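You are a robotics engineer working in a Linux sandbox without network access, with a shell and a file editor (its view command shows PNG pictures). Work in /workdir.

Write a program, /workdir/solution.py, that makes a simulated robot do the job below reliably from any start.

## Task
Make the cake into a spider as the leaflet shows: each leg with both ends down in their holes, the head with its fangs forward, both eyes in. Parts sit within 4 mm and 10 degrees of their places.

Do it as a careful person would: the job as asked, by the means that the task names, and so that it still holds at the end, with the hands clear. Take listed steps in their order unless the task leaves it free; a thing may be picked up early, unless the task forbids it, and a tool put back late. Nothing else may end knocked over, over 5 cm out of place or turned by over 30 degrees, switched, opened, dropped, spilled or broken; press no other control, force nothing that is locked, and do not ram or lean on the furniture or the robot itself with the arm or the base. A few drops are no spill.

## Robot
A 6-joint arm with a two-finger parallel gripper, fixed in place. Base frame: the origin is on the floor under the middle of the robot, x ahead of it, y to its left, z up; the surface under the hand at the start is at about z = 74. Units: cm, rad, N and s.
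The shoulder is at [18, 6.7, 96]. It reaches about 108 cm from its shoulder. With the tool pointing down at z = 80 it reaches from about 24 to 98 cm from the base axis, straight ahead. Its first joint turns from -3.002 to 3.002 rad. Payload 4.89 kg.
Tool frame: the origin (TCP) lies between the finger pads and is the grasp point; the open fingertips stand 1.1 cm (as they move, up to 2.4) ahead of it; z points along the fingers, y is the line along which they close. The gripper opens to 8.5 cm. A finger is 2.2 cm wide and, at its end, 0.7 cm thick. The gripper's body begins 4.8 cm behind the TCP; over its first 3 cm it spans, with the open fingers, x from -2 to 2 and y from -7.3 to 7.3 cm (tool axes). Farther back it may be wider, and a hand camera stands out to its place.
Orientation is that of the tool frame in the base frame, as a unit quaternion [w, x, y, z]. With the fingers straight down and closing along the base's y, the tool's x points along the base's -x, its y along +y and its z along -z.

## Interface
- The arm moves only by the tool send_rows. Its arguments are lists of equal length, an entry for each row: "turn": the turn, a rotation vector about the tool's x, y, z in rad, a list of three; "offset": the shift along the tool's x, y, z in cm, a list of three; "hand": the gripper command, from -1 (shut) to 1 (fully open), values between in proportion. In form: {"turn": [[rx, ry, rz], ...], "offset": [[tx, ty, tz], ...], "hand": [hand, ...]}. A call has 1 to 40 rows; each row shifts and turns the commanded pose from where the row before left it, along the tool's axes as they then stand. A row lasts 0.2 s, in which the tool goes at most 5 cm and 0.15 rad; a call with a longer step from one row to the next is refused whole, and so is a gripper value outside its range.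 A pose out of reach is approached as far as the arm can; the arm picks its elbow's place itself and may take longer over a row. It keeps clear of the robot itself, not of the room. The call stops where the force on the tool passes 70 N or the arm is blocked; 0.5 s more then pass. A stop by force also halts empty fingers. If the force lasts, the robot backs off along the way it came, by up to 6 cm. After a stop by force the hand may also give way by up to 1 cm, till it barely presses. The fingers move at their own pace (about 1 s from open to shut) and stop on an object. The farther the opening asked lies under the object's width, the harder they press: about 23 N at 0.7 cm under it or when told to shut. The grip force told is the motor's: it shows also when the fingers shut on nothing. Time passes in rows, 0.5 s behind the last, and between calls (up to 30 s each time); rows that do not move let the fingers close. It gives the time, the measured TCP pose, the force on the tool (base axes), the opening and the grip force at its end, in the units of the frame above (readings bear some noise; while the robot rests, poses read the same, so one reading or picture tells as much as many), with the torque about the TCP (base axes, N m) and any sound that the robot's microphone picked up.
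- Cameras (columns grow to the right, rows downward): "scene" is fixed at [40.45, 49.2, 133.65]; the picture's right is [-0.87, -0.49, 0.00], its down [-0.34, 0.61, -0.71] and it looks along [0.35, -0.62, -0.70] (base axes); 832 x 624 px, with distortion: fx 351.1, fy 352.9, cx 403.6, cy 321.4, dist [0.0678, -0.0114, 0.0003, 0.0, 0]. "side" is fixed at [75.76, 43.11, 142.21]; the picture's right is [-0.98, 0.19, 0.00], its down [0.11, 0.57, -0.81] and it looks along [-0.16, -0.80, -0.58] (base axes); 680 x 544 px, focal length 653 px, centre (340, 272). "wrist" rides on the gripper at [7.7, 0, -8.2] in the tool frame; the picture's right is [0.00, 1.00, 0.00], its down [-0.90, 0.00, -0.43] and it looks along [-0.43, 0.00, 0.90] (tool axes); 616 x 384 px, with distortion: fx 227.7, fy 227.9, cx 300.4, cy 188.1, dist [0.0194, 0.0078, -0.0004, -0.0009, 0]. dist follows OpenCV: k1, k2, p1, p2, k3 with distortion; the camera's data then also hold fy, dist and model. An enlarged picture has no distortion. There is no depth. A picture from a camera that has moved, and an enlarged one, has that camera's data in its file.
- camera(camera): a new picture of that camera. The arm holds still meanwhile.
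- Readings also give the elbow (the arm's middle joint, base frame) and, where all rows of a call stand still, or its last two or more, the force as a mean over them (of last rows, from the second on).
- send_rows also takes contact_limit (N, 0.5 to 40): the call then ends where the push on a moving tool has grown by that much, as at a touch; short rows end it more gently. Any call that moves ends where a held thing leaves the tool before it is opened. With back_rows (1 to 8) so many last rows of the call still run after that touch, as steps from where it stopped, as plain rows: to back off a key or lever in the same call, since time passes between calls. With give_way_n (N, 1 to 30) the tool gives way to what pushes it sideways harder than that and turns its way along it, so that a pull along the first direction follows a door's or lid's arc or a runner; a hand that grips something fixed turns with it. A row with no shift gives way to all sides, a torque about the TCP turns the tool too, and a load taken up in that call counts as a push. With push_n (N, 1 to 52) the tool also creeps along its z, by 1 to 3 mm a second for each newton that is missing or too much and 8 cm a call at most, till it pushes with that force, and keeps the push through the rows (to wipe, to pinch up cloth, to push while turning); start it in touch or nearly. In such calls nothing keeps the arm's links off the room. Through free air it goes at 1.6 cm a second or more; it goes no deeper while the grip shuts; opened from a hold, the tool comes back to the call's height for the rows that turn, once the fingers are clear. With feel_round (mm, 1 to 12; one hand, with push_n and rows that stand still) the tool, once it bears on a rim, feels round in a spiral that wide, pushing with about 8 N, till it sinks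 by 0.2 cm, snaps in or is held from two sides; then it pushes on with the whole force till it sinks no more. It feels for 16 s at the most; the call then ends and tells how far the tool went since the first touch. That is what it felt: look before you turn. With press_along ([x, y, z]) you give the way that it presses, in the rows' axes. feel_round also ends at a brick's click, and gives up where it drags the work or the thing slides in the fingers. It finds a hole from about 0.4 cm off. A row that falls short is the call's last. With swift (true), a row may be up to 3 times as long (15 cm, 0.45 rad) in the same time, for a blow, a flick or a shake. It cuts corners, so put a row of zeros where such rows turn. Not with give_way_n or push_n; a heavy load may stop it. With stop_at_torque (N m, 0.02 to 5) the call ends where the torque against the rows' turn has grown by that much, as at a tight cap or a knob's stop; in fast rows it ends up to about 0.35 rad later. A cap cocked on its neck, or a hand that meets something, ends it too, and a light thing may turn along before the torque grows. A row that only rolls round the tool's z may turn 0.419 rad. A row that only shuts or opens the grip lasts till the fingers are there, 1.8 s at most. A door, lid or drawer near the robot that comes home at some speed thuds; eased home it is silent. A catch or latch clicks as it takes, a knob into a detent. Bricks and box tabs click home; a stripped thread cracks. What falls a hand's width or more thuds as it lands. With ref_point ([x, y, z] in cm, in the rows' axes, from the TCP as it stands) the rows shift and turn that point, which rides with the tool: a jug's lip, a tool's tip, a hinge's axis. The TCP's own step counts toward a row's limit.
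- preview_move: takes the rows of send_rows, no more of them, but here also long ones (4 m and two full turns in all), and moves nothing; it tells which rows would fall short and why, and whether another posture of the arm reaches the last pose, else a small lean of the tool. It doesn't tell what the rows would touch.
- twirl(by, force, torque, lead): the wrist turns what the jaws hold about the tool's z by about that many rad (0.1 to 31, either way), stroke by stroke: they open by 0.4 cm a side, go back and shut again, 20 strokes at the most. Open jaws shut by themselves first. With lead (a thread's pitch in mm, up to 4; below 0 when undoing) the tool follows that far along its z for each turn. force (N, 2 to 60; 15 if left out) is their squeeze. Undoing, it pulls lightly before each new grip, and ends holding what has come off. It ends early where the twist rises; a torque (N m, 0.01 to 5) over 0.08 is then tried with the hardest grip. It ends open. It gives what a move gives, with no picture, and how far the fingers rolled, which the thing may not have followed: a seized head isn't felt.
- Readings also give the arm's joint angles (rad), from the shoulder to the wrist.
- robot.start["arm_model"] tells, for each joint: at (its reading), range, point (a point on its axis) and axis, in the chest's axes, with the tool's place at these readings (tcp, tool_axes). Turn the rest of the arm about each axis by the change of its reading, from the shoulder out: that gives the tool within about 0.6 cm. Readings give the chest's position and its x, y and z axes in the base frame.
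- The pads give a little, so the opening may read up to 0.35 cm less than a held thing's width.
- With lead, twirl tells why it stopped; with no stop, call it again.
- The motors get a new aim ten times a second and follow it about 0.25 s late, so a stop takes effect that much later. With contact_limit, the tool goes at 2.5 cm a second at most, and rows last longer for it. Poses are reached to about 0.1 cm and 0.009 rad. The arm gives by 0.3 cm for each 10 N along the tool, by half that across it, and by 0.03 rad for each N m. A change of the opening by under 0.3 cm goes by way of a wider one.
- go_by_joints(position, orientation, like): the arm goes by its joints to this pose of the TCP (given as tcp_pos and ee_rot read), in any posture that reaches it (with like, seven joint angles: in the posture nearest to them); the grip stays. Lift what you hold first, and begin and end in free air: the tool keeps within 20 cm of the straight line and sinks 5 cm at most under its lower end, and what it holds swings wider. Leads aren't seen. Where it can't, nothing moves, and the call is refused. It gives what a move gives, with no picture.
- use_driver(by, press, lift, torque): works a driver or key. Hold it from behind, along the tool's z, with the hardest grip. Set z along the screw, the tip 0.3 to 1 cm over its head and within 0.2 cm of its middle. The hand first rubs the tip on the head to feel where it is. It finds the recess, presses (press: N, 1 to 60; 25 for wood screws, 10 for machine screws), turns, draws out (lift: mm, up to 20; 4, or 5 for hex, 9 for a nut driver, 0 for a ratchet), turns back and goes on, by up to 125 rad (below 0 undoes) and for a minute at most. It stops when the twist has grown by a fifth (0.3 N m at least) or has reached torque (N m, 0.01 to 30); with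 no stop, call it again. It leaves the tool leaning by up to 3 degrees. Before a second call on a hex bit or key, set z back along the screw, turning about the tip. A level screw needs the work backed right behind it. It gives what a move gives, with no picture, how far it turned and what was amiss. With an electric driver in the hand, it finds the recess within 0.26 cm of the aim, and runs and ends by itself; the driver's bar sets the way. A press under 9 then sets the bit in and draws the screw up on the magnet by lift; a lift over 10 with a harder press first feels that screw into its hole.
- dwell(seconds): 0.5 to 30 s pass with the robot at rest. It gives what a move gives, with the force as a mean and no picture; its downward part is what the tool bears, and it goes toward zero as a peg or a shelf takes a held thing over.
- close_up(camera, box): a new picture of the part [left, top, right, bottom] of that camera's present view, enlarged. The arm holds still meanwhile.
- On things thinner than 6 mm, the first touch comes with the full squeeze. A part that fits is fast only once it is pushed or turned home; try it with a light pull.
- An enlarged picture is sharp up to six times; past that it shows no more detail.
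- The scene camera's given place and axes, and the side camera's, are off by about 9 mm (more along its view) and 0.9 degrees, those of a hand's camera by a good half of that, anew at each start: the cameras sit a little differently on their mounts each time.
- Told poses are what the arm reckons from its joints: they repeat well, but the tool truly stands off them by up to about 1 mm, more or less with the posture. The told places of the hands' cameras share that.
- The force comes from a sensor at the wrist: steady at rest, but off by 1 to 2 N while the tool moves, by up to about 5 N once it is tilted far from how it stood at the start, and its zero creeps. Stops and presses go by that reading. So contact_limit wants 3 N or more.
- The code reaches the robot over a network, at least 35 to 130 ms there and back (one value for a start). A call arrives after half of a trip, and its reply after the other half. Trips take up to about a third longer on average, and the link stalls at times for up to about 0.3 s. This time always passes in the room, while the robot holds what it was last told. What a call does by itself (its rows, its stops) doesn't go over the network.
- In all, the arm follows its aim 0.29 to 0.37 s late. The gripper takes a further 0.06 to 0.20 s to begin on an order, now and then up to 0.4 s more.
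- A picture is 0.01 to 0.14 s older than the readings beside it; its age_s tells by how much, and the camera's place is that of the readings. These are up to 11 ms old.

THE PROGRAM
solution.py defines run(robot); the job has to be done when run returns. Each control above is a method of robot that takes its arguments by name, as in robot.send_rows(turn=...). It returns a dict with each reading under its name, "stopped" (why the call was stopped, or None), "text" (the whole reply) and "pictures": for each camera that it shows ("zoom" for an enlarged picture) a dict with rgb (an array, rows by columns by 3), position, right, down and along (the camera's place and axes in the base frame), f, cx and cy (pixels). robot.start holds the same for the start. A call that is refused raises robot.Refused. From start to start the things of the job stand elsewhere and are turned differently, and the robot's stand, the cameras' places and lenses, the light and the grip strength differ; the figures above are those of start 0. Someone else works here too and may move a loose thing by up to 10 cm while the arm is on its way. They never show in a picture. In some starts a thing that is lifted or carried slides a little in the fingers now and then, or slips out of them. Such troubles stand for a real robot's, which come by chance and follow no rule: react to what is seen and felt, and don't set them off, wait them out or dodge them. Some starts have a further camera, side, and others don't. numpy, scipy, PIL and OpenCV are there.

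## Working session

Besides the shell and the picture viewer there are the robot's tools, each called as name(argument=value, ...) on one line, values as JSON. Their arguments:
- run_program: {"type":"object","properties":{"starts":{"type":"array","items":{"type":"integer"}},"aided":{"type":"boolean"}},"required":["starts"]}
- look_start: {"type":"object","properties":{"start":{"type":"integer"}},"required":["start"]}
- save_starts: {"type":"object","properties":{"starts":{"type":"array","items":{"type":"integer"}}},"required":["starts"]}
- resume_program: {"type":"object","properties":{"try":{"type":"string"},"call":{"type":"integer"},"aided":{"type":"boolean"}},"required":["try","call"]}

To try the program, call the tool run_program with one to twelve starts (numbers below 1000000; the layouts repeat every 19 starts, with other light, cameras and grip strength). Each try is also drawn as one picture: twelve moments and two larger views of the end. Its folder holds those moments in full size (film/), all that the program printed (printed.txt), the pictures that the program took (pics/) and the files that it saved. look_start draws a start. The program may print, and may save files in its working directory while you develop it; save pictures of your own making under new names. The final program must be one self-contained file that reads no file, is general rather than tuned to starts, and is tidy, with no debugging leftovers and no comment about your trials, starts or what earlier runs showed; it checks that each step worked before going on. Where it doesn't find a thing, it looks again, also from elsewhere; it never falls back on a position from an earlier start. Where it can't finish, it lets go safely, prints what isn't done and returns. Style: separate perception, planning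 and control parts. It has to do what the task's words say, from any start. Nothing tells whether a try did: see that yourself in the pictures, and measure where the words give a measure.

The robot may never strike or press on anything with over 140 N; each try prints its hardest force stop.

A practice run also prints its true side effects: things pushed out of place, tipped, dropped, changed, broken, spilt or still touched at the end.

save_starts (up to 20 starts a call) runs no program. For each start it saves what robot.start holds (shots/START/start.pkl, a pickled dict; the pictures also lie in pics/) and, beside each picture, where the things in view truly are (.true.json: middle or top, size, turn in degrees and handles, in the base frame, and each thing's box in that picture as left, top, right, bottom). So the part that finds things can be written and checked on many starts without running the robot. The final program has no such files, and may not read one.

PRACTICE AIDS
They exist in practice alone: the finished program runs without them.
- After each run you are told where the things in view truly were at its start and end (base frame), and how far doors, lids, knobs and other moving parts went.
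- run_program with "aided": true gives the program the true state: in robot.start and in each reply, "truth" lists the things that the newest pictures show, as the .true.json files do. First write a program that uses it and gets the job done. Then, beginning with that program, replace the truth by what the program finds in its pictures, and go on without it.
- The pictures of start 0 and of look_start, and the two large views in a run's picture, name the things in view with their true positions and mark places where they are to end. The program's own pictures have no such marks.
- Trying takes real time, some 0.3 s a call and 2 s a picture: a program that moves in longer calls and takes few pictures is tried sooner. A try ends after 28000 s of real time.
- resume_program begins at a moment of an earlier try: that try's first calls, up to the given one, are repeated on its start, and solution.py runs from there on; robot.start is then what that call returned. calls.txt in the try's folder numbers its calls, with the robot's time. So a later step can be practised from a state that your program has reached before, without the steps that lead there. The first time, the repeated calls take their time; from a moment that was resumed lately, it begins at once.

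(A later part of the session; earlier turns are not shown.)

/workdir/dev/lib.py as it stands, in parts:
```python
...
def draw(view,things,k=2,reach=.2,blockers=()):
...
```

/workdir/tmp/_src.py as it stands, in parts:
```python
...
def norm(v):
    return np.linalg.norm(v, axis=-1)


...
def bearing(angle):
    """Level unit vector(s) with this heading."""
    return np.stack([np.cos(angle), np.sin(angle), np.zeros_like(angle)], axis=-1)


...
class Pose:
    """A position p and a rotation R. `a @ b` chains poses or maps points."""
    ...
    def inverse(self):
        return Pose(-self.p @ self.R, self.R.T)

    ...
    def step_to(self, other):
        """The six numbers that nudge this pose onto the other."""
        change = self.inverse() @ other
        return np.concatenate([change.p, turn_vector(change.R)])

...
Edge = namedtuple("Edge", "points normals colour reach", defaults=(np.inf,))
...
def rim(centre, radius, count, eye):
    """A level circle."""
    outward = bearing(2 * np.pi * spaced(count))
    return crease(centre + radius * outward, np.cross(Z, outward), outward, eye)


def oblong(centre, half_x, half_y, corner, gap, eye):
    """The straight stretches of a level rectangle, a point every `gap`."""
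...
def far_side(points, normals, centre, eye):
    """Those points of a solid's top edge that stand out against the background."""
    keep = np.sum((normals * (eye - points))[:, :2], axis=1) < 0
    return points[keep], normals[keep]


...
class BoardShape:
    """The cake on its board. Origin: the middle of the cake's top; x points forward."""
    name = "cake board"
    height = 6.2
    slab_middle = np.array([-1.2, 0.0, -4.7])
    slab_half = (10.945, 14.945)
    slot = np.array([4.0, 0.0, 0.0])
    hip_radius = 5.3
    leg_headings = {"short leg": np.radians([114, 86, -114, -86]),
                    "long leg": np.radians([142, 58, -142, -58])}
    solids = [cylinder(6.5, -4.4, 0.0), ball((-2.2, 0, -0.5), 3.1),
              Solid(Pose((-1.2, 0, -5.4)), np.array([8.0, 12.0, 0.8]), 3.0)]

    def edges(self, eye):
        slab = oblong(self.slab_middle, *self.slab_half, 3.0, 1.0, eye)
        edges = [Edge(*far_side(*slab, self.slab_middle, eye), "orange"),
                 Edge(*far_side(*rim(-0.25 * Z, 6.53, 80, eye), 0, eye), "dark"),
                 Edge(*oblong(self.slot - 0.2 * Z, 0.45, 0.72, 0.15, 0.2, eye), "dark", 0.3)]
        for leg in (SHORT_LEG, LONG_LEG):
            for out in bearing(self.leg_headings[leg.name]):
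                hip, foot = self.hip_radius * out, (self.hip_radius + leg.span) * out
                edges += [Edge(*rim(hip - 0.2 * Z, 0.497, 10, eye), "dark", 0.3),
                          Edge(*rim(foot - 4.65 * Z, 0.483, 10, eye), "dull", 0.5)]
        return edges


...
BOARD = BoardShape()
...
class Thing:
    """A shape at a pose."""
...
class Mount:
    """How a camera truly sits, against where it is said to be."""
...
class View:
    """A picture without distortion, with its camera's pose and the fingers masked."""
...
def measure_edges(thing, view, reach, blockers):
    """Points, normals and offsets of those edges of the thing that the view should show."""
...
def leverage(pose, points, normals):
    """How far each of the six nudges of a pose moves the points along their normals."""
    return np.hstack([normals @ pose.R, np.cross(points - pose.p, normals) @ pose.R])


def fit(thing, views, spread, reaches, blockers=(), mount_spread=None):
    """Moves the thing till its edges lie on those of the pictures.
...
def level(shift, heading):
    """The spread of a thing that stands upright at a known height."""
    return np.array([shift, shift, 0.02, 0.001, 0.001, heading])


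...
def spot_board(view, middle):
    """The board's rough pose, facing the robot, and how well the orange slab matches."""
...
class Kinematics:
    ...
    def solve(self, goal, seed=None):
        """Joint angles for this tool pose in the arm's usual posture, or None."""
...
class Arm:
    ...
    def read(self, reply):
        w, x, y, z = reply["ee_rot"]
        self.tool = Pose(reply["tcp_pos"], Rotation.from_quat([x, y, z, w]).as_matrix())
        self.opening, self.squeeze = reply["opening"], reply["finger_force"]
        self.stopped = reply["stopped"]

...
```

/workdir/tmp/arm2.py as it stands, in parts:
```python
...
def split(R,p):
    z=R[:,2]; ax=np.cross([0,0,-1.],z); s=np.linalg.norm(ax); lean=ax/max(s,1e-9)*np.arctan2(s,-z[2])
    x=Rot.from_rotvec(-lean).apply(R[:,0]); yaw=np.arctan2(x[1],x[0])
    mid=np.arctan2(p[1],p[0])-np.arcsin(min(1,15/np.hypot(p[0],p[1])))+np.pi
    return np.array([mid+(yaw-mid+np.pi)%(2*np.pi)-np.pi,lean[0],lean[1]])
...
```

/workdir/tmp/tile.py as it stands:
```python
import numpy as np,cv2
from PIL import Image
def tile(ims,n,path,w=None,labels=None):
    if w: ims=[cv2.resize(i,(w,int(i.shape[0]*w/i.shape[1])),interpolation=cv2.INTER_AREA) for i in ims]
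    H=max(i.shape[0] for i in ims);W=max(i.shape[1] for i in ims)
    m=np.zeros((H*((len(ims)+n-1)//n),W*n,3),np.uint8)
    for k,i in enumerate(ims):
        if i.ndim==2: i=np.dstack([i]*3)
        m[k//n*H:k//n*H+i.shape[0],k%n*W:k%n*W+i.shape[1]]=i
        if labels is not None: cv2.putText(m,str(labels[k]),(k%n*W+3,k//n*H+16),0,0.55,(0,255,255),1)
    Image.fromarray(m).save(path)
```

View /workdir/tmp/a.png

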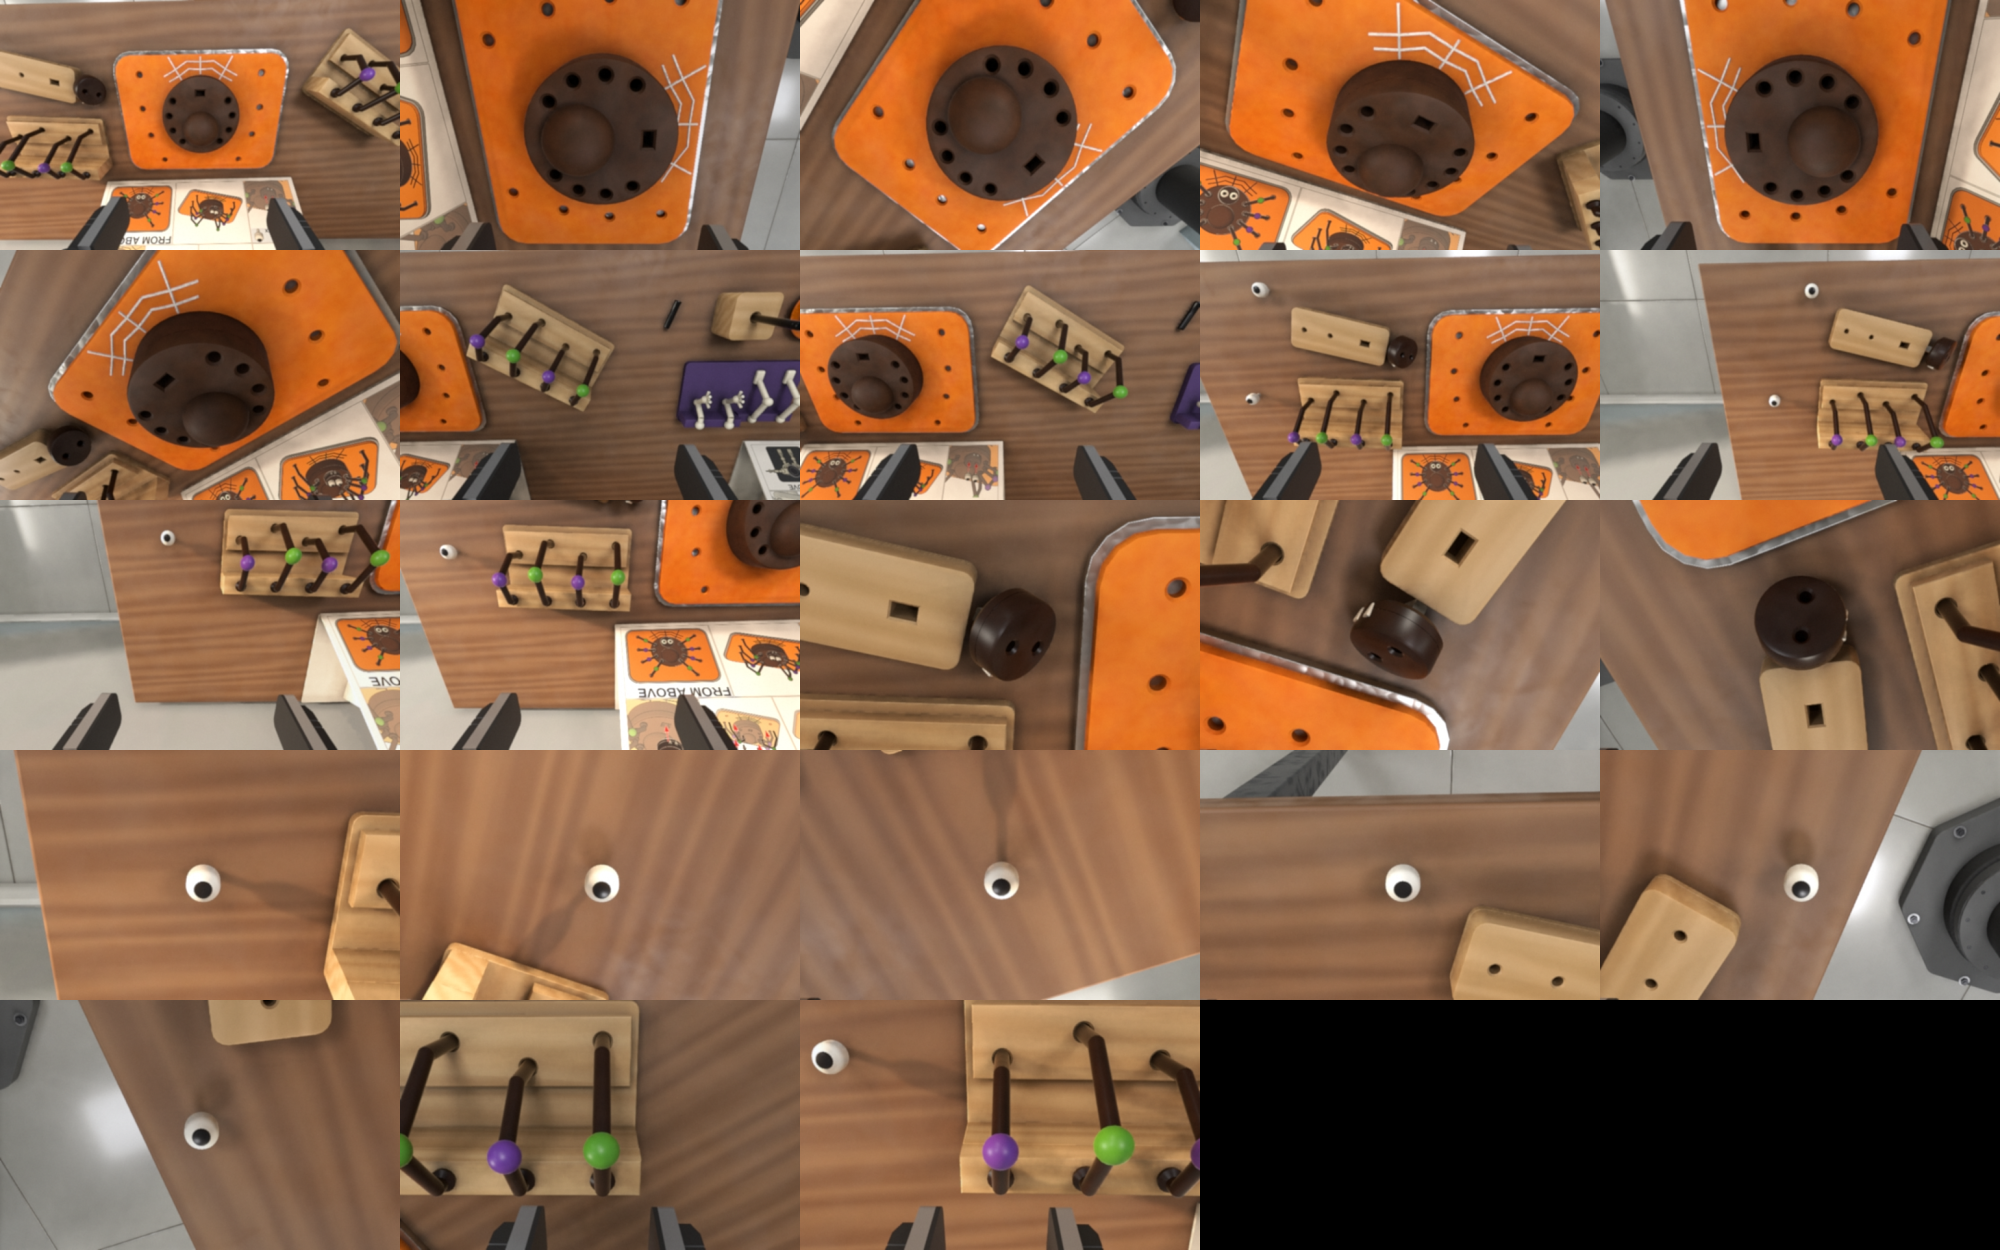

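run_program(starts=[4,7,9,10,11,13,14,16,17,18,3,5], aided=true)

```text
start 4: the program ran to its end; ended at 128 s after 49 calls; force stops 0; side effects: none; picture: runs/008_start4/film.png
truly, at the start (base frame, cm): long chocolate leg middle [89.3, -3.9, 80.2], turned 126.0 degrees; short chocolate leg middle [85.9, -7.4, 79.6], turned 126.0 degrees; long chocolate leg middle [81.5, -9.6, 80.2], turned 126.0 degrees; short chocolate leg middle [78.1, -13.0, 79.6], turned 126.0 degrees; long chocolate leg middle [52.9, -50.3, 80.2], turned 136.0 degrees; short chocolate leg middle [50.2, -54.3, 79.6], turned 136.0 degrees; long chocolate leg middle [46.3, -57.2, 80.2], turned 136.0 degrees; short chocolate leg middle [43.5, -61.2, 79.6], turned 136.0 degrees; chocolate spider head middle [38.1, -40.0, 75.7], turned 43.0 degrees; sugar eye middle [31.2, -64.8, 75.5], turned 5.0 degrees; sugar eye middle [34.5, -56.7, 75.5], turned 25.0 degrees; cake board middle [64.5, -33.3, 78.4], turned -135.0 degrees; drying block middle [83.2, -7.8, 77.1], turned -144.0 degrees
truly, at the end (base frame, cm): long chocolate leg middle [89.3, -3.9, 80.2], turned 126.0 degrees; short chocolate leg middle [85.9, -7.4, 79.6], turned 126.0 degrees; long chocolate leg middle [81.5, -9.6, 80.2], turned 126.0 degrees; short chocolate leg middle [78.1, -13.0, 79.6], turned 126.0 degrees; long chocolate leg middle [52.9, -50.3, 80.2], turned 136.0 degrees; short chocolate leg middle [50.2, -54.3, 79.6], turned 136.0 degrees; long chocolate leg middle [46.3, -57.2, 80.2], turned 136.0 degrees; short chocolate leg middle [43.5, -61.2, 79.6], turned 136.0 degrees; chocolate spider head middle [38.1, -40.0, 75.7], turned 43.0 degrees; sugar eye middle [31.2, -64.8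, 75.5], turned 5.0 degrees; sugar eye middle [34.5, -56.7, 75.5], turned 25.0 degrees; drying block middle [47.6, -55.2, 77.1], turned -134.0 degrees; topper stand middle [32.2, -47.5, 75.1], turned -138.0 degrees; cake board middle [64.5, -33.3, 78.4], turned -135.0 degrees; leaflet middle [80.9, -49.9, 87.3], turned -136.0 degrees

start 7: the program ran to its end; ended at 127 s after 49 calls; force stops 0; side effects: none; picture: runs/008_start7/film.png
truly, at the start (base frame, cm): long chocolate leg middle [68.0, -8.3, 80.2], turned 159.0 degrees; short chocolate leg middle [67.0, -13.0, 79.6], turned 159.0 degrees; long chocolate leg middle [64.5, -17.2, 80.2], turned 159.0 degrees; short chocolate leg middle [63.6, -22.0, 79.6], turned 159.0 degrees; long chocolate leg middle [36.7, -65.1, 80.2], turned 118.0 degrees; short chocolate leg middle [32.8, -68.1, 79.6], turned 117.0 degrees; long chocolate leg middle [28.2, -69.6, 80.2], turned 118.0 degrees; short chocolate leg middle [24.3, -72.5, 79.6], turned 117.0 degrees; chocolate spider head middle [24.3, -47.2, 75.7], turned 83.0 degrees; sugar eye middle [14.3, -66.7, 75.5], turned 37.0 degrees; sugar eye middle [13.7, -59.8, 75.5], turned -127.0 degrees; topper stand middle [23.7, -53.8, 75.1], turned -141.0 degrees; cake board middle [50.4, -40.4, 78.4], turned -135.0 degrees; drying block middle [30.1, -68.1, 77.1], turned -153.0 degrees; leaflet middle [67.5, -57.5, 87.3], turned -135.0 degrees
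truly, at the end (base frame, cm): long chocolate leg middle [68.0, -8.3, 80.2], turned 159.0 degrees; short chocolate leg middle [67.0, -13.0, 79.6], turned 159.0 degrees; long chocolate leg middle [64.5, -17.2, 80.2], turned 159.0 degrees; short chocolate leg middle [63.6, -22.0, 79.6], turned 159.0 degrees; long chocolate leg middle [36.7, -65.1, 80.2], turned 118.0 degrees; short chocolate leg middle [32.8, -68.1, 79.6], turned 117.0 degrees; long chocolate leg middle [28.2, -69.6, 80.2], turned 118.0 degrees; short chocolate leg middle [24.3, -72.5, 79.6], turned 117.0 degrees; chocolate spider head middle [24.3, -47.2, 75.7], turned 83.0 degrees; sugar eye middle [14.3, -66.7, 75.5], turned 37.0 degrees; sugar eye middle [13.7, -59.8, 75.5], turned -127.0 degrees; drying block middle [30.1, -68.1, 77.1], turned -153.0 degrees; topper stand middle [23.7, -53.8, 75.1], turned -141.0 degrees; cake board middle [50.4, -40.4, 78.4], turned -135.0 degrees

start 9: the program ran to its end; ended at 129 s after 49 calls; force stops 0; side effects: none; picture: runs/008_start9/film.png
truly, at the start (base frame, cm): long chocolate leg middle [84.2, 6.8, 80.2], turned 144.0 degrees; short chocolate leg middle [82.0, 2.5, 79.6], turned 144.0 degrees; long chocolate leg middle [78.6, -0.9, 80.2], turned 144.0 degrees; short chocolate leg middle [76.4, -5.3, 79.6], turned 144.0 degrees; long chocolate leg middle [43.7, -42.9, 80.2], turned 138.0 degrees; short chocolate leg middle [41.1, -47.0, 79.6], turned 138.0 degrees; long chocolate leg middle [37.3, -50.0, 80.2], turned 138.0 degrees; short chocolate leg middle [34.6, -54.1, 79.6], turned 138.0 degrees; chocolate spider head middle [50.2, -57.9, 75.9], turned -173.0 degrees; sugar eye middle [33.9, -28.8,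 75.5], turned 126.0 degrees; sugar eye middle [40.9, -60.7, 75.5], turned 25.0 degrees; cake board middle [61.0, -22.7, 78.4], turned -135.0 degrees; topper stand middle [33.2, -36.0, 75.1], turned -135.0 degrees; drying block middle [38.5, -47.9, 77.1], turned -132.0 degrees; leaflet middle [76.5, -40.9, 87.3], turned -137.0 degrees
truly, at the end (base frame, cm): long chocolate leg middle [84.2, 6.8, 80.2], turned 144.0 degrees; short chocolate leg middle [82.0, 2.5, 79.6], turned 144.0 degrees; long chocolate leg middle [78.6, -0.9, 80.2], turned 144.0 degrees; short chocolate leg middle [76.4, -5.3, 79.6], turned 144.0 degrees; long chocolate leg middle [43.7, -42.9, 80.2], turned 138.0 degrees; short chocolate leg middle [41.1, -47.0, 79.6], turned 138.0 degrees; long chocolate leg middle [37.3, -50.0, 80.2], turned 138.0 degrees; short chocolate leg middle [34.6, -54.1, 79.6], turned 138.0 degrees; chocolate spider head middle [50.2, -57.9, 75.9], turned -173.0 degrees; sugar eye middle [33.9, -28.8, 75.5], turned 126.0 degrees; sugar eye middle [40.9, -60.7, 75.5], turned 25.0 degrees; drying block middle [38.5, -47.9, 77.1], turned -132.0 degrees; topper stand middle [33.2, -36.0, 75.1], turned -135.0 degrees; cake board middle [61.0, -22.7, 78.4], turned -135.0 degrees; leaflet middle [76.5, -40.9, 87.3], turned -137.0 degrees

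start 10: the program ran to its end; ended at 130 s after 49 calls; force stops 0; side effects: none; picture: runs/008_start10/film.png
truly, at the start (base frame, cm): long chocolate leg middle [82.4, -2.0, 80.2], turned 155.0 degrees; short chocolate leg middle [81.1, -6.7, 79.6], turned 155.0 degrees; long chocolate leg middle [78.3, -10.7, 80.2], turned 155.0 degrees; short chocolate leg middle [77.0, -15.4, 79.6], turned 155.0 degrees; long chocolate leg middle [48.6, -51.4, 80.2], turned 119.0 degrees; short chocolate leg middle [44.8, -54.5, 79.6], turned 119.0 degrees; long chocolate leg middle [40.2, -56.1, 80.2], turned 119.0 degrees; short chocolate leg middle [36.4, -59.1, 79.6], turned 119.0 degrees; chocolate spider head middle [28.5, -39.7, 75.9], turned 118.0 degrees; sugar eye middle [42.8, -37.8, 75.5], turned -54.0 degrees; sugar eye middle [24.3, -48.9, 75.5], turned 24.0 degrees; topper stand middle [33.2, -43.1, 75.1], turned -135.0 degrees; drying block middle [42.1, -54.6, 77.1], turned -151.0 degrees; cake board middle [61.0, -29.8, 78.4], turned -135.0 degrees
truly, at the end (base frame, cm): long chocolate leg middle [82.4, -2.0, 80.2], turned 155.0 degrees; short chocolate leg middle [81.1, -6.7, 79.6], turned 155.0 degrees; long chocolate leg middle [78.3, -10.7, 80.2], turned 155.0 degrees; short chocolate leg middle [77.0, -15.4, 79.6], turned 155.0 degrees; long chocolate leg middle [48.6, -51.4, 80.2], turned 119.0 degrees; short chocolate leg middle [44.8, -54.5, 79.6], turned 119.0 degrees; long chocolate leg middle [40.2, -56.1, 80.2], turned 119.0 degrees; short chocolate leg middle [36.4, -59.1, 79.6], turned 119.0 degrees; chocolate spider head middle [28.5, -39.7, 75.9], turned 118.0 degrees; sugar eye middle [42.8, -37.8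, 75.5], turned -54.0 degrees; sugar eye middle [24.3, -48.9, 75.5], turned 24.0 degrees; drying block middle [42.1, -54.6, 77.1], turned -151.0 degrees; topper stand middle [33.2, -43.1, 75.1], turned -135.0 degrees; cake board middle [61.0, -29.8, 78.4], turned -135.0 degrees; leaflet middle [78.0, -47.0, 87.3], turned -134.0 degrees

start 11: the program ran to its end; ended at 130 s after 49 calls; force stops 0; side effects: none; picture: runs/008_start11/film.png
truly, at the start (base frame, cm): long chocolate leg middle [86.9, -8.4, 80.2], turned 111.0 degrees; short chocolate leg middle [82.7, -10.9, 79.6], turned 111.0 degrees; long chocolate leg middle [78.0, -11.8, 80.2], turned 111.0 degrees; short chocolate leg middle [73.8, -14.3, 79.6], turned 111.0 degrees; long chocolate leg middle [49.4, -57.0, 80.2], turned 141.0 degrees; short chocolate leg middle [47.0, -61.3, 79.6], turned 141.0 degrees; long chocolate leg middle [43.4, -64.5, 80.2], turned 141.0 degrees; short chocolate leg middle [40.9, -68.7, 79.6], turned 141.0 degrees; chocolate spider head middle [20.3, -60.9, 75.9], turned -107.0 degrees; sugar eye middle [38.0, -74.2, 75.5], turned -146.0 degrees; sugar eye middle [43.9, -53.1, 75.0], turned 43.0 degrees; drying block middle [80.0, -10.5, 77.1], turned -159.0 degrees
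truly, at the end (base frame, cm): long chocolate leg middle [86.9, -8.4, 80.2], turned 111.0 degrees; short chocolate leg middle [82.7, -10.9, 79.6], turned 111.0 degrees; long chocolate leg middle [78.0, -11.8, 80.2], turned 111.0 degrees; short chocolate leg middle [73.8, -14.3, 79.6], turned 111.0 degrees; long chocolate leg middle [49.4, -57.0, 80.2], turned 141.0 degrees; short chocolate leg middle [47.0, -61.3, 79.6], turned 141.0 degrees; long chocolate leg middle [43.4, -64.5, 80.2], turned 141.0 degrees; short chocolate leg middle [40.9, -68.7, 79.6], turned 141.0 degrees; chocolate spider head middle [20.3, -60.9, 75.9], turned -107.0 degrees; sugar eye middle [38.0, -74.2, 75.5], turned -146.0 degrees; sugar eye middle [43.9, -53.1, 75.0], turned 43.0 degrees; drying block middle [44.5, -62.3, 77.1], turned -129.0 degrees; topper stand middle [35.7, -47.9, 75.1], turned -108.0 degrees; cake board middle [61.0, -36.9, 78.4], turned -135.0 degrees

start 13: the program ran to its end; ended at 129 s after 49 calls; force stops 0; side effects: none; picture: runs/008_start13/film.png
truly, at the start (base frame, cm): long chocolate leg middle [78.0, -9.7, 80.2], turned 161.0 degrees; short chocolate leg middle [77.1, -14.5, 79.6], turned 161.0 degrees; long chocolate leg middle [74.8, -18.8, 80.2], turned 161.0 degrees; short chocolate leg middle [73.9, -23.6, 79.6], turned 161.0 degrees; long chocolate leg middle [41.2, -57.7, 80.2], turned 138.0 degrees; short chocolate leg middle [38.6, -61.8, 79.6], turned 138.0 degrees; long chocolate leg middle [34.8, -64.9, 80.2], turned 138.0 degrees; short chocolate leg middle [32.2, -69.0, 79.6], turned 138.0 degrees; chocolate spider head middle [29.3, -51.6, 76.7], turned -142.0 degrees; sugar eye middle [34.0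, -79.1, 75.5], turned 36.0 degrees; sugar eye middle [32.0, -43.1, 75.5], turned -160.0 degrees; topper stand middle [26.2, -54.0, 75.1], turned -142.0 degrees; drying block middle [36.1, -62.8, 77.1], turned -132.0 degrees
truly, at the end (base frame, cm): long chocolate leg middle [78.0, -9.7, 80.2], turned 161.0 degrees; short chocolate leg middle [77.1, -14.5, 79.6], turned 161.0 degrees; long chocolate leg middle [74.8, -18.8, 80.2], turned 161.0 degrees; short chocolate leg middle [73.9, -23.6, 79.6], turned 161.0 degrees; long chocolate leg middle [41.2, -57.7, 80.2], turned 138.0 degrees; short chocolate leg middle [38.6, -61.8, 79.6], turned 138.0 degrees; long chocolate leg middle [34.8, -64.9, 80.2], turned 138.0 degrees; short chocolate leg middle [32.2, -69.0, 79.6], turned 138.0 degrees; chocolate spider head middle [29.3, -51.6, 76.7], turned -142.0 degrees; sugar eye middle [34.0, -79.1, 75.5], turned 36.0 degrees; sugar eye middle [32.0, -43.1, 75.5], turned -160.0 degrees; drying block middle [36.1, -62.8, 77.1], turned -132.0 degrees; topper stand middle [26.2, -54.0, 75.1], turned -142.0 degrees; cake board middle [57.4, -40.4, 78.4], turned -135.0 degrees; leaflet middle [74.5, -57.5, 87.3], turned -135.0 degrees

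start 14: the program ran to its end; ended at 132 s after 49 calls; force stops 0; side effects: none; picture: runs/008_start14/film.png
truly, at the start (base frame, cm): long chocolate leg middle [69.1, -8.6, 80.2], turned 166.0 degrees; short chocolate leg middle [68.7, -13.5, 79.6], turned 166.0 degrees; long chocolate leg middle [66.7, -17.9, 80.2], turned 166.0 degrees; short chocolate leg middle [66.3, -22.8, 79.6], turned 166.0 degrees; long chocolate leg middle [34.2, -58.6, 80.2], turned 127.0 degrees; short chocolate leg middle [30.9, -62.2, 79.6], turned 127.0 degrees; long chocolate leg middle [26.5, -64.4, 80.2], turned 127.0 degrees; short chocolate leg middle [23.2, -67.9, 79.6], turned 127.0 degrees; chocolate spider head middle [20.9, -53.0, 76.7], turned -138.0 degrees; sugar eye middle [14.4, -46.4, 75.5], turned 115.0 degrees; sugar eye middle [29.7, -45.7, 75.5], turned 133.0 degrees; drying block middle [66.8, -15.5, 77.1], turned -104.0 degrees; marker cap middle [74.8, 4.8, 74.5], turned 25.0 degrees; food pen middle [81.8, 11.7, 80.8], turned -45.0 degrees; pen stand middle [81.7, 11.7, 76.8], turned -135.0 degrees
truly, at the end (base frame, cm): long chocolate leg middle [69.1, -8.6, 80.2], turned 166.0 degrees; short chocolate leg middle [68.7, -13.5, 79.6], turned 166.0 degrees; long chocolate leg middle [66.7, -17.9, 80.2], turned 166.0 degrees; short chocolate leg middle [66.3, -22.8, 79.6], turned 166.0 degrees; long chocolate leg middle [34.2, -58.6, 80.2], turned 127.0 degrees; short chocolate leg middle [30.9, -62.2, 79.6], turned 127.0 degrees; long chocolate leg middle [26.5, -64.4, 80.2], turned 127.0 degrees; short chocolate leg middle [23.2, -67.9, 79.6], turned 127.0 degrees; chocolate spider head middle [20.9, -53.0, 76.7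], turned -138.0 degrees; sugar eye middle [14.4, -46.4, 75.5], turned 115.0 degrees; sugar eye middle [29.7, -45.7, 75.5], turned 133.0 degrees; drying block middle [28.2, -62.6, 77.1], turned -143.0 degrees; topper stand middle [18.0, -55.7, 75.1], turned -138.0 degrees; cake board middle [46.8, -36.9, 78.4], turned -135.0 degrees

start 16: the program ran to its end; ended at 129 s after 49 calls; force stops 0; side effects: none; picture: runs/008_start16/film.png
truly, at the start (base frame, cm): long chocolate leg middle [87.6, 7.1, 80.2], turned 168.0 degrees; short chocolate leg middle [87.4, 2.2, 79.6], turned 168.0 degrees; long chocolate leg middle [85.5, -2.3, 80.2], turned 168.0 degrees; short chocolate leg middle [85.3, -7.1, 79.6], turned 168.0 degrees; long chocolate leg middle [51.3, -45.3, 80.2], turned 132.0 degrees; short chocolate leg middle [48.3, -49.1, 79.6], turned 132.0 degrees; long chocolate leg middle [44.1, -51.7, 80.2], turned 132.0 degrees; short chocolate leg middle [41.1, -55.5, 79.6], turned 132.0 degrees; chocolate spider head middle [27.6, -53.1, 75.9], turned -141.0 degrees; sugar eye middle [49.2, -60.0, 75.5], turned 121.0 degrees; sugar eye middle [42.9, -24.0, 75.5], turned -12.0 degrees; cake board middle [64.5, -26.3, 78.4], turned -135.0 degrees; topper stand middle [36.8, -39.6, 75.1], turned -135.0 degrees; drying block middle [45.6, -49.8, 77.1], turned -138.0 degrees; leaflet middle [85.1, -39.4, 87.3], turned -136.0 degrees
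truly, at the end (base frame, cm): long chocolate leg middle [87.6, 7.1, 80.2], turned 168.0 degrees; short chocolate leg middle [87.4, 2.2, 79.6], turned 168.0 degrees; long chocolate leg middle [85.5, -2.3, 80.2], turned 168.0 degrees; short chocolate leg middle [85.3, -7.1, 79.6], turned 168.0 degrees; long chocolate leg middle [51.3, -45.3, 80.2], turned 132.0 degrees; short chocolate leg middle [48.3, -49.1, 79.6], turned 132.0 degrees; long chocolate leg middle [44.1, -51.7, 80.2], turned 132.0 degrees; short chocolate leg middle [41.1, -55.5, 79.6], turned 132.0 degrees; chocolate spider head middle [27.6, -53.1, 75.9], turned -141.0 degrees; sugar eye middle [49.2, -60.0, 75.5], turned 121.0 degrees; sugar eye middle [42.9, -24.0, 75.5], turned -12.0 degrees; drying block middle [45.6, -49.8, 77.1], turned -138.0 degrees; topper stand middle [36.8, -39.6, 75.1], turned -135.0 degrees; cake board middle [64.5, -26.3, 78.4], turned -135.0 degrees

start 17: the program ran to its end; ended at 130 s after 49 calls; force stops 0; side effects: none; picture: runs/008_start17/film.png
truly, at the start (base frame, cm): long chocolate leg middle [88.4, -15.0, 80.2], turned 108.0 degrees; short chocolate leg middle [84.0, -17.3, 79.6], turned 108.0 degrees; long chocolate leg middle [79.2, -18.0, 80.2], turned 108.0 degrees; short chocolate leg middle [74.9, -20.2, 79.6], turned 108.0 degrees; long chocolate leg middle [49.1, -68.5, 80.2], turned 141.0 degrees; short chocolate leg middle [46.7, -72.7, 79.6], turned 141.0 degrees; long chocolate leg middle [43.0, -76.0, 80.2], turned 141.0 degrees; short chocolate leg middle [40.6, -80.2, 79.6], turned 141.0 degrees; chocolate spider head middle [31.4, -70.1, 75.7], turned 122.0 degrees; sugar eye middle [20.7, -59.2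, 75.5], turned 121.0 degrees; sugar eye middle [36.3, -47.7, 75.5], turned -29.0 degrees; cake board middle [61.0, -44.0, 78.4], turned -135.0 degrees
truly, at the end (base frame, cm): long chocolate leg middle [88.4, -15.0, 80.2], turned 108.0 degrees; short chocolate leg middle [84.0, -17.3, 79.6], turned 108.0 degrees; long chocolate leg middle [79.2, -18.0, 80.2], turned 108.0 degrees; short chocolate leg middle [74.9, -20.2, 79.6], turned 108.0 degrees; long chocolate leg middle [49.1, -68.5, 80.2], turned 141.0 degrees; short chocolate leg middle [46.7, -72.7, 79.6], turned 141.0 degrees; long chocolate leg middle [43.0, -76.0, 80.2], turned 141.0 degrees; short chocolate leg middle [40.6, -80.2, 79.6], turned 141.0 degrees; chocolate spider head middle [31.4, -70.1, 75.7], turned 122.0 degrees; sugar eye middle [20.7, -59.2, 75.5], turned 121.0 degrees; sugar eye middle [36.3, -47.7, 75.5], turned -29.0 degrees; drying block middle [44.2, -73.8, 77.1], turned -129.0 degrees; topper stand middle [34.3, -62.1, 75.1], turned -146.0 degrees; leaflet middle [78.1, -61.0, 87.3], turned -135.0 degrees; cake board middle [61.0, -44.0, 78.4], turned -135.0 degrees

start 18: the program ran to its end; ended at 129 s after 49 calls; force stops 0; side effects: none; picture: runs/008_start18/film.png
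truly, at the start (base frame, cm): long chocolate leg middle [92.7, -7.3, 80.2], turned 132.0 degrees; short chocolate leg middle [89.7, -11.1, 79.6], turned 132.0 degrees; long chocolate leg middle [85.6, -13.7, 80.2], turned 132.0 degrees; short chocolate leg middle [82.6, -17.5, 79.6], turned 132.0 degrees; long chocolate leg middle [50.0, -48.7, 80.2], turned 126.0 degrees; short chocolate leg middle [46.6, -52.2, 79.6], turned 126.0 degrees; long chocolate leg middle [42.2, -54.4, 80.2], turned 126.0 degrees; short chocolate leg middle [38.8, -57.9, 79.6], turned 126.0 degrees; chocolate spider head middle [36.3, -33.8, 75.8], turned 123.0 degrees; sugar eye middle [27.9, -52.5, 75.5], turned 33.0 degrees; sugar eye middle [34.6, -63.6, 75.5], turned -170.0 degrees; cake board middle [61.0, -29.8, 78.4], turned -135.0 degrees; topper stand middle [34.0, -41.2, 75.1], turned -147.0 degrees; drying block middle [43.9, -52.6, 77.1], turned -144.0 degrees; leaflet middle [77.1, -46.6, 87.3], turned -134.0 degrees
truly, at the end (base frame, cm): long chocolate leg middle [92.7, -7.3, 80.2], turned 132.0 degrees; short chocolate leg middle [89.7, -11.1, 79.6], turned 132.0 degrees; long chocolate leg middle [85.6, -13.7, 80.2], turned 132.0 degrees; short chocolate leg middle [82.6, -17.5, 79.6], turned 132.0 degrees; long chocolate leg middle [50.0, -48.7, 80.2], turned 126.0 degrees; short chocolate leg middle [46.6, -52.2, 79.6], turned 126.0 degrees; long chocolate leg middle [42.2, -54.4, 80.2], turned 126.0 degrees; short chocolate leg middle [38.8, -57.9, 79.6], turned 126.0 degrees; chocolate spider head middle [36.3, -33.8, 75.8], turned 123.0 degrees; sugar eye middle [27.9, -52.5, 75.5], turned 33.0 degrees; sugar eye middle [34.6, -63.6, 75.5], turned -170.0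 degrees; drying block middle [43.9, -52.6, 77.1], turned -144.0 degrees; topper stand middle [34.0, -41.2, 75.1], turned -147.0 degrees; cake board middle [61.0, -29.8, 78.4], turned -135.0 degrees; leaflet middle [77.1, -46.6, 87.3], turned -134.0 degrees

start 3: the program ran to its end; ended at 130 s after 49 calls; force stops 0; side effects: none; picture: runs/008_start3/film.png
truly, at the start (base frame, cm): long chocolate leg middle [96.4, -14.4, 80.2], turned 117.0 degrees; short chocolate leg middle [92.5, -17.3, 79.6], turned 117.0 degrees; long chocolate leg middle [87.9, -18.8, 80.2], turned 117.0 degrees; short chocolate leg middle [83.9, -21.7, 79.6], turned 117.0 degrees; long chocolate leg middle [48.3, -57.8, 80.2], turned 137.0 degrees; short chocolate leg middle [45.7, -61.9, 79.6], turned 137.0 degrees; long chocolate leg middle [41.8, -64.9, 80.2], turned 137.0 degrees; short chocolate leg middle [39.2, -68.9, 79.6], turned 137.0 degrees; chocolate spider head middle [24.8, -65.2, 75.9], turned -132.0 degrees; sugar eye middle [26.2, -57.8, 75.5], turned 134.0 degrees; sugar eye middle [43.2, -48.1, 75.5], turned -49.0 degrees; cake board middle [61.0, -36.9, 78.4], turned -135.0 degrees; drying block middle [89.8, -17.3, 77.1], turned -153.0 degrees; marker cap middle [88.9, 4.8, 74.5], turned 25.0 degrees
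truly, at the end (base frame, cm): long chocolate leg middle [96.4, -14.4, 80.2], turned 117.0 degrees; short chocolate leg middle [92.5, -17.3, 79.6], turned 117.0 degrees; long chocolate leg middle [87.9, -18.8, 80.2], turned 117.0 degrees; short chocolate leg middle [83.9, -21.7, 79.6], turned 117.0 degrees; long chocolate leg middle [48.3, -57.8, 80.2], turned 137.0 degrees; short chocolate leg middle [45.7, -61.9, 79.6], turned 137.0 degrees; long chocolate leg middle [41.8, -64.9, 80.2], turned 137.0 degrees; short chocolate leg middle [39.2, -68.9, 79.6], turned 137.0 degrees; chocolate spider head middle [24.8, -65.2, 75.9], turned -132.0 degrees; sugar eye middle [26.2, -57.8, 75.5], turned 134.0 degrees; sugar eye middle [43.2, -48.1, 75.5], turned -49.0 degrees; drying block middle [43.1, -62.8, 77.1], turned -133.0 degrees; topper stand middle [33.3, -50.2, 75.1], turned -135.0 degrees; cake board middle [61.0, -36.9, 78.4], turned -135.0 degrees; leaflet middle [78.6, -53.5, 87.3], turned -135.0 degrees

start 5: the program ran to its end; ended at 132 s after 49 calls; force stops 0; side effects: none; picture: runs/008_start5/film.png
truly, at the start (base frame, cm): long chocolate leg middle [78.2, -25.0, 80.2], turned 172.0 degrees; short chocolate leg middle [78.3, -29.9, 79.6], turned 172.0 degrees; long chocolate leg middle [76.8, -34.5, 80.2], turned 172.0 degrees; short chocolate leg middle [76.9, -39.4, 79.6], turned 172.0 degrees; long chocolate leg middle [42.9, -68.3, 80.2], turned 140.0 degrees; short chocolate leg middle [40.4, -72.5, 79.6], turned 140.0 degrees; long chocolate leg middle [36.7, -75.6, 80.2], turned 140.0 degrees; short chocolate leg middle [34.3, -79.8, 79.6], turned 140.0 degrees; chocolate spider head middle [16.9,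 -74.9, 75.9], turned -162.0 degrees; sugar eye middle [23.7, -87.5, 75.5], turned -117.0 degrees; sugar eye middle [35.5, -59.8, 75.5], turned -15.0 degrees; topper stand middle [26.2, -64.3, 75.1], turned -135.0 degrees
truly, at the end (base frame, cm): long chocolate leg middle [78.2, -25.0, 80.2], turned 172.0 degrees; short chocolate leg middle [78.3, -29.9, 79.6], turned 172.0 degrees; long chocolate leg middle [76.8, -34.5, 80.2], turned 172.0 degrees; short chocolate leg middle [76.9, -39.4, 79.6], turned 172.0 degrees; long chocolate leg middle [42.9, -68.3, 80.2], turned 140.0 degrees; short chocolate leg middle [40.4, -72.5, 79.6], turned 140.0 degrees; long chocolate leg middle [36.7, -75.6, 80.2], turned 140.0 degrees; short chocolate leg middle [34.3, -79.8, 79.6], turned 140.0 degrees; chocolate spider head middle [16.9, -74.9, 75.9], turned -162.0 degrees; sugar eye middle [23.7, -87.5, 75.5], turned -117.0 degrees; sugar eye middle [35.5, -59.8, 75.5], turned -15.0 degrees; drying block middle [37.9, -73.5, 77.1], turned -130.0 degrees; topper stand middle [26.2, -64.3, 75.1], turned -135.0 degrees; cake board middle [53.9, -51.0, 78.4], turned -135.0 degrees; leaflet middle [71.0, -68.1, 87.3], turned -135.0 degrees
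```

```bash
cd /workdir; cat >> dev/lib.py <<'E'
DATA={int(f.split('start')[1].split('/')[0]):f for f in glob.glob('/workdir/runs/00[78]_start*/data.pkl')}
def load(s,cal=True):
    d=pickle.load(open(DATA[s],'rb')); m=Mount(); V={}
    for l in d['log']: V.setdefault(l['tag'],[]).append(View(l['pic'],m,Pose(*l['tool']),l['opening']))
    board=None
    if cal:
        (m.error.p,m.error.R),bp=pickle.load(open(f'/workdir/tmp/cal{s}.pkl','rb')); board=Thing(BOARD,Pose(*bp))
    return V,d['truth'],m,board
E
cat > dev/t_cal.py <<'E'
exec(open('/workdir/dev/lib.py').read())
ims=[]
for s in sorted(DATA):
    V,T,m,_=load(s,False); B=[t for t in T if t['name']=='cake board'][0]; t0=time.time()
    pose,sc=spot_board(V['board'][0],V['board'][0].pose.p)
    b=Thing(BOARD,pose)
    q0=fit(b,V['board'][:1],level(2,.1),[1.5,.8,.5,.3])
    q=fit(b,V['board'],[1,1,.3,.001,.001,.1],[1,.5,.3,.2,.15],mount_spread=[.4]*3+[.01]*3)
    qs=[fit(Thing(BOARD,b.pose),[v],level(1e-4,1e-5),[.15]) for v in V['board']]
    print(s,f'{sc:.2f} {q0:.2f} {q:.2f}',np.round(qs,2),(b.pose@BOARD.slab_middle)[:2]-B['centre'][:2],round(b.pose.p[2],3),round(np.degrees(b.pose.heading),2),Pose().step_to(m.error),round(time.time()-t0,1))
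    pickle.dump(((m.error.p,m.error.R),(b.pose.p,b.pose.R)),open(f'tmp/cal{s}.pkl','wb'))
    if s in(10,16): ims+=[draw(v,[b]) for v in V['board'][1:4]]
tile(ims,3,'tmp/a.png',660)
E
python dev/t_cal.py
```

```text
0 1.39 0.91 0.97 [1.   0.99 0.99 0.93 0.98 0.96] [ 0.073 -0.002] 80.262 134.99 [ 0.299 -0.095 -0.243 -0.003 -0.012 -0.007] 0.4
3 1.37 0.66 0.98 [0.98 0.99 0.99 0.95 0.99 0.98] [0.012 0.009] 80.335 135.11 [-0.175  0.175 -0.88   0.007  0.01  -0.001] 0.3
4 1.45 0.93 0.98 [0.99 0.99 1.   0.93 1.   0.98] [-0.06   0.007] 80.334 135.03 [ 0.445  0.269 -0.309  0.     0.004  0.006] 0.3
5 1.40 0.98 0.97 [0.98 0.99 0.99 0.96 0.99 0.95] [-0.041 -0.025] 80.288 134.94 [-0.744  0.338 -0.052  0.011 -0.001  0.003] 0.3
7 1.30 0.29 0.96 [0.93 0.99 1.   0.95 1.   0.98] [-0.044  0.077] 80.249 134.97 [ 0.317  0.558  1.676 -0.001 -0.007 -0.002] 0.3
9 1.50 0.98 0.97 [0.99 0.99 0.99 0.95 0.98 0.96] [ 0.016 -0.031] 80.295 135.12 [-0.033 -0.154 -0.094  0.001 -0.008 -0.008] 0.3
10 1.15 0.90 0.91 [0.94 0.94 0.95 0.87 0.96 0.94] [0.027 0.009] 80.398 135.27 [ 0.539  0.162 -0.111  0.007  0.002 -0.01 ] 0.3
11 1.31 0.35 0.98 [0.97 0.99 1.   0.96 1.   0.98] [-0.05   0.039] 80.316 135.08 [ 0.036  0.547  1.254  0.006  0.002 -0.001] 0.3
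13 1.29 0.96 0.97 [0.98 0.99 1.   0.94 1.   0.98] [-0.044  0.093] 80.334 135.0 [-0.118 -0.051  0.159 -0.012  0.01   0.003] 0.4
14 1.26 0.41 0.96 [0.95 0.98 0.99 0.95 0.99 0.97] [0.05  0.005] 80.332 135.37 [ 0.331  0.342 -1.018  0.004 -0.006  0.003] 0.3
16 1.43 0.58 0.97 [0.97 0.98 0.99 0.93 0.99 0.95] [0.046 0.078] 80.317 135.24 [ 0.318 -0.248 -0.982 -0.001 -0.01  -0.002] 0.3
17 1.48 0.97 0.98 [0.99 0.99 1.   0.95 1.   0.96] [-0.196  0.106] 80.259 134.87 [ 0.234 -0.153  0.133  0.004 -0.003  0.006] 0.4
18 1.30 0.24 0.97 [0.98 0.99 1.   0.96 0.99 0.97] [-0.094 -0.045] 80.304 135.0 [-0.437 -0.089 -1.337 -0.003  0.005 -0.007] 0.3
```

View /workdir/tmp/a.png

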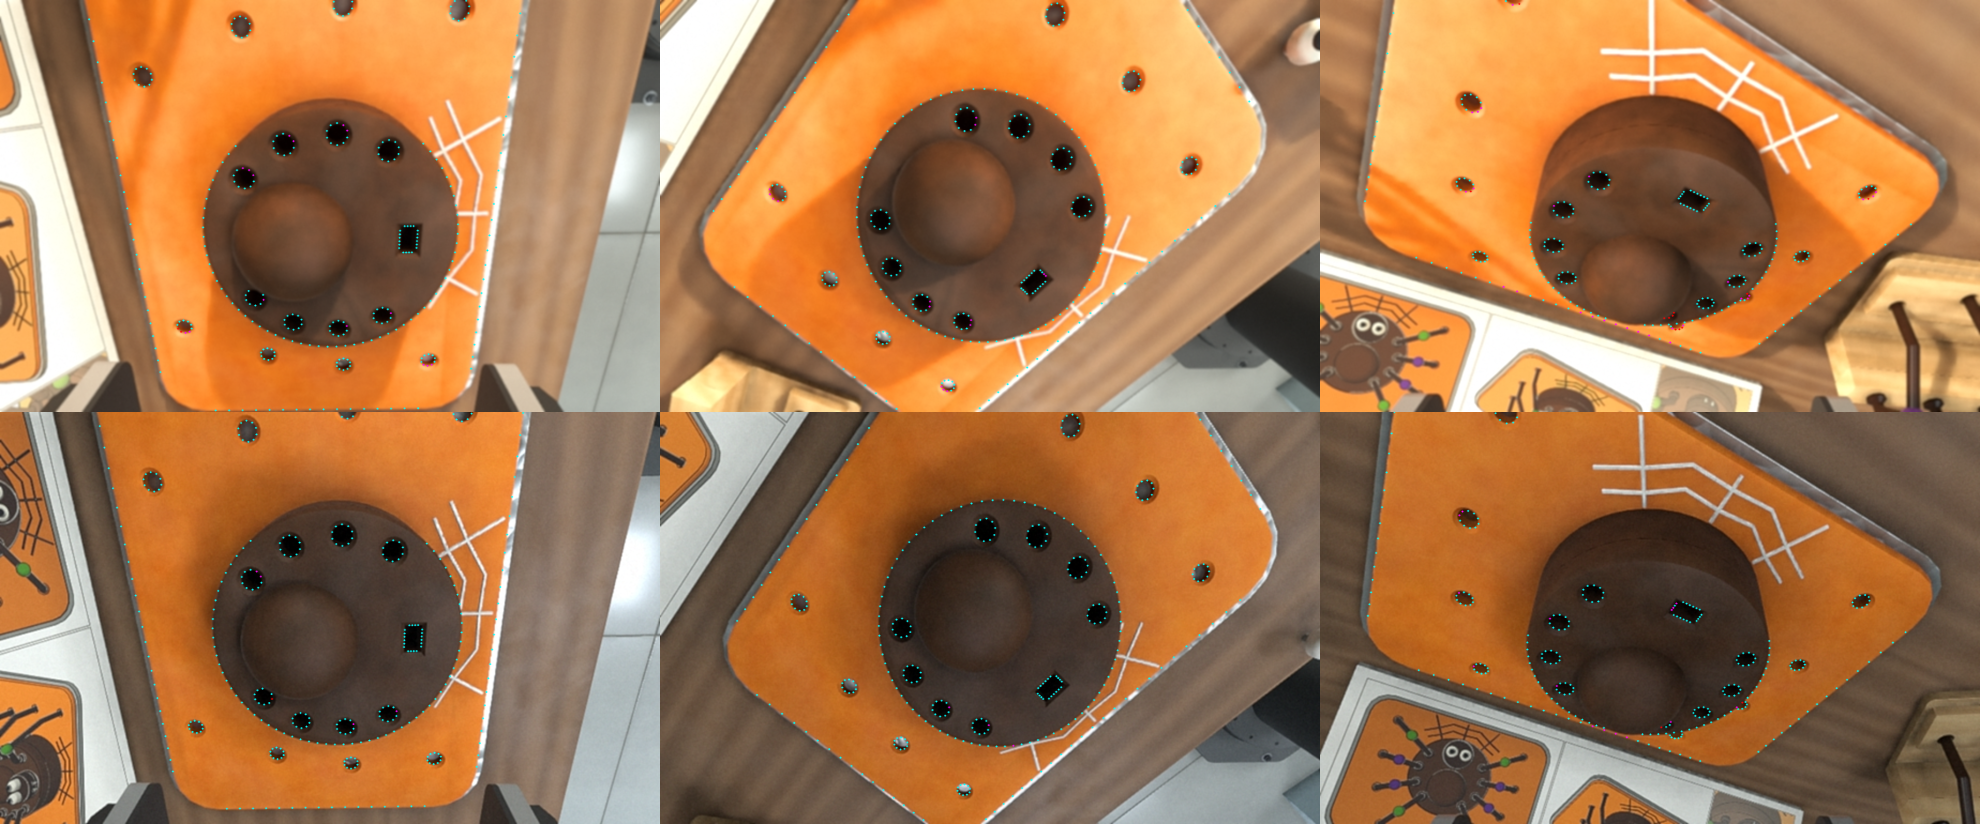

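```bash
cd /workdir; cat >> dev/lib.py <<'E'
def dimfit(make,par,cases,reaches,free,blockers=lambda c:(),sd=.3):
    """cases: list of dict(pose,views,spread,mount_spread); make(par)->shape"""
    for reach in reaches:
        H=np.eye(len(free))/sd**2; g=np.zeros(len(free)); res=[]
        for c in cases:
            th=Thing(make(par),c['pose']); c['q']=fit(th,c['views'],c['spread'],[reach],blockers(c),c.get('ms')); c['pose']=th.pose
            A=[];B=[];D=[]
            for v in c['views']:
                eye=th.pose.inverse()@v.pose.p
                allp=lambda sh: th.pose@np.vstack([e.points for e in sh.edges(eye) if reach<=e.reach])
                P0=allp(th.shape); P,N,o=measure_edges(th,v,reach,blockers(c))
                if not len(P): continue
                idx=np.argmin(norm(P[:,None]-P0[None]),1); ok=~np.isnan(o)
                J=[]
                for k in free:
                    P1=allp(make({**par,k:par[k]+1e-4})); J.append(np.clip(((P1-P0)[idx]*N).sum(1)/1e-4,-20,20) if len(P1)==len(P0) else np.zeros(len(P)))
                A.append(np.array(J).T[ok]); B.append(np.hstack([leverage(th.pose,P,N),-leverage(v.pose,P,N)])[ok]); D.append(o[ok])
            A,B,D=np.vstack(A),np.vstack(B),np.concatenate(D); w=1/(1+(D/(reach*.3))**2)/.08**2
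            S=np.diag(np.concatenate([c['spread'],c.get('ms') or [1e-6]*6])**-2.)
            K=np.linalg.inv((B.T*w)@B+S); AB=(A.T*w)@B
            H+=(A.T*w)@A-AB@K@AB.T; g+=(A.T*w)@D-AB@K@((B.T*w)@D); res.append(np.median(abs(D)))
        st=np.linalg.solve(H,g); par={**par,**{k:par[k]+d for k,d in zip(free,st)}}
        print(reach,round(np.mean(res),4),np.round(np.mean([c['q'] for c in cases]),3))
    print({k:(round(float(par[k]),3),round(float(e),3)) for k,e in zip(free,np.sqrt(np.diag(np.linalg.inv(H))))})
    return par
E
cat > dev/d_board.py <<'E'
exec(open('/workdir/dev/lib.py').read())
def make(p):
    class B(BoardShape):
        def edges(self,eye):
            mid=np.array([p['sx'],0,p['sz']])
            e=[Edge(*far_side(*oblong(mid,p['hx'],p['hy'],3.0,1.0,eye),mid,eye),'orange'),Edge(*far_side(*rim(p['cz']*Z,p['R'],80,eye),0,eye),'dark'),
               Edge(*oblong(p['slx']*X+p['hz']*Z,p['sa'],p['sb'],.15,.22,eye),'dark',.3)]
            for n,k in(('short leg','s'),('long leg','l')):
                for out in bearing(self.leg_headings[n]):
                    e+=[Edge(*rim(p['hr']*out+p['hz']*Z,p['r1'],10,eye),'dark',.3),Edge(*rim(p[k]*out+p['fz']*Z,p['r2'],10,eye),'dull',.5)]
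            return e
    return B()
par=dict(sx=-1.2,sz=-4.7,hx=10.945,hy=14.945,cz=-.25,R=6.53,slx=4,hz=-.2,sa=.45,sb=.72,hr=5.3,r1=.497,s=10.95,l=12.55,fz=-4.65,r2=.483)
cases=[]
for s in sorted(DATA):
    V,T,m,b=load(s); b.pose.p[2]=80.2
    cases.append(dict(pose=b.pose,views=V['board']+V['survey'][1:3],spread=[1,1,1e-4,1e-4,1e-4,.1],ms=[.6,.6,1,.01,.01,.01]))
dimfit(make,par,cases,[.3,.2,.15,.15,.15],list(par))
E
python dev/d_board.py
```

```text
0.3 0.0209 0.947
0.2 0.0171 0.971
0.15 0.0169 0.971
0.15 0.0168 0.971
0.15 0.0168 0.971
{'sx': (-1.205, 0.002), 'sz': (-4.502, 0.007), 'hx': (10.923, 0.004), 'hy': (14.934, 0.005), 'cz': (-0.124, 0.007), 'R': (6.541, 0.002), 'slx': (4.013, 0.003), 'hz': (-0.088, 0.006), 'sa': (0.462, 0.003), 'sb': (0.742, 0.004), 'hr': (5.303, 0.002), 'r1': (0.51, 0.001), 's': (10.998, 0.003), 'l': (12.591, 0.003), 'fz': (-4.604, 0.006), 'r2': (0.49, 0.001)}
```

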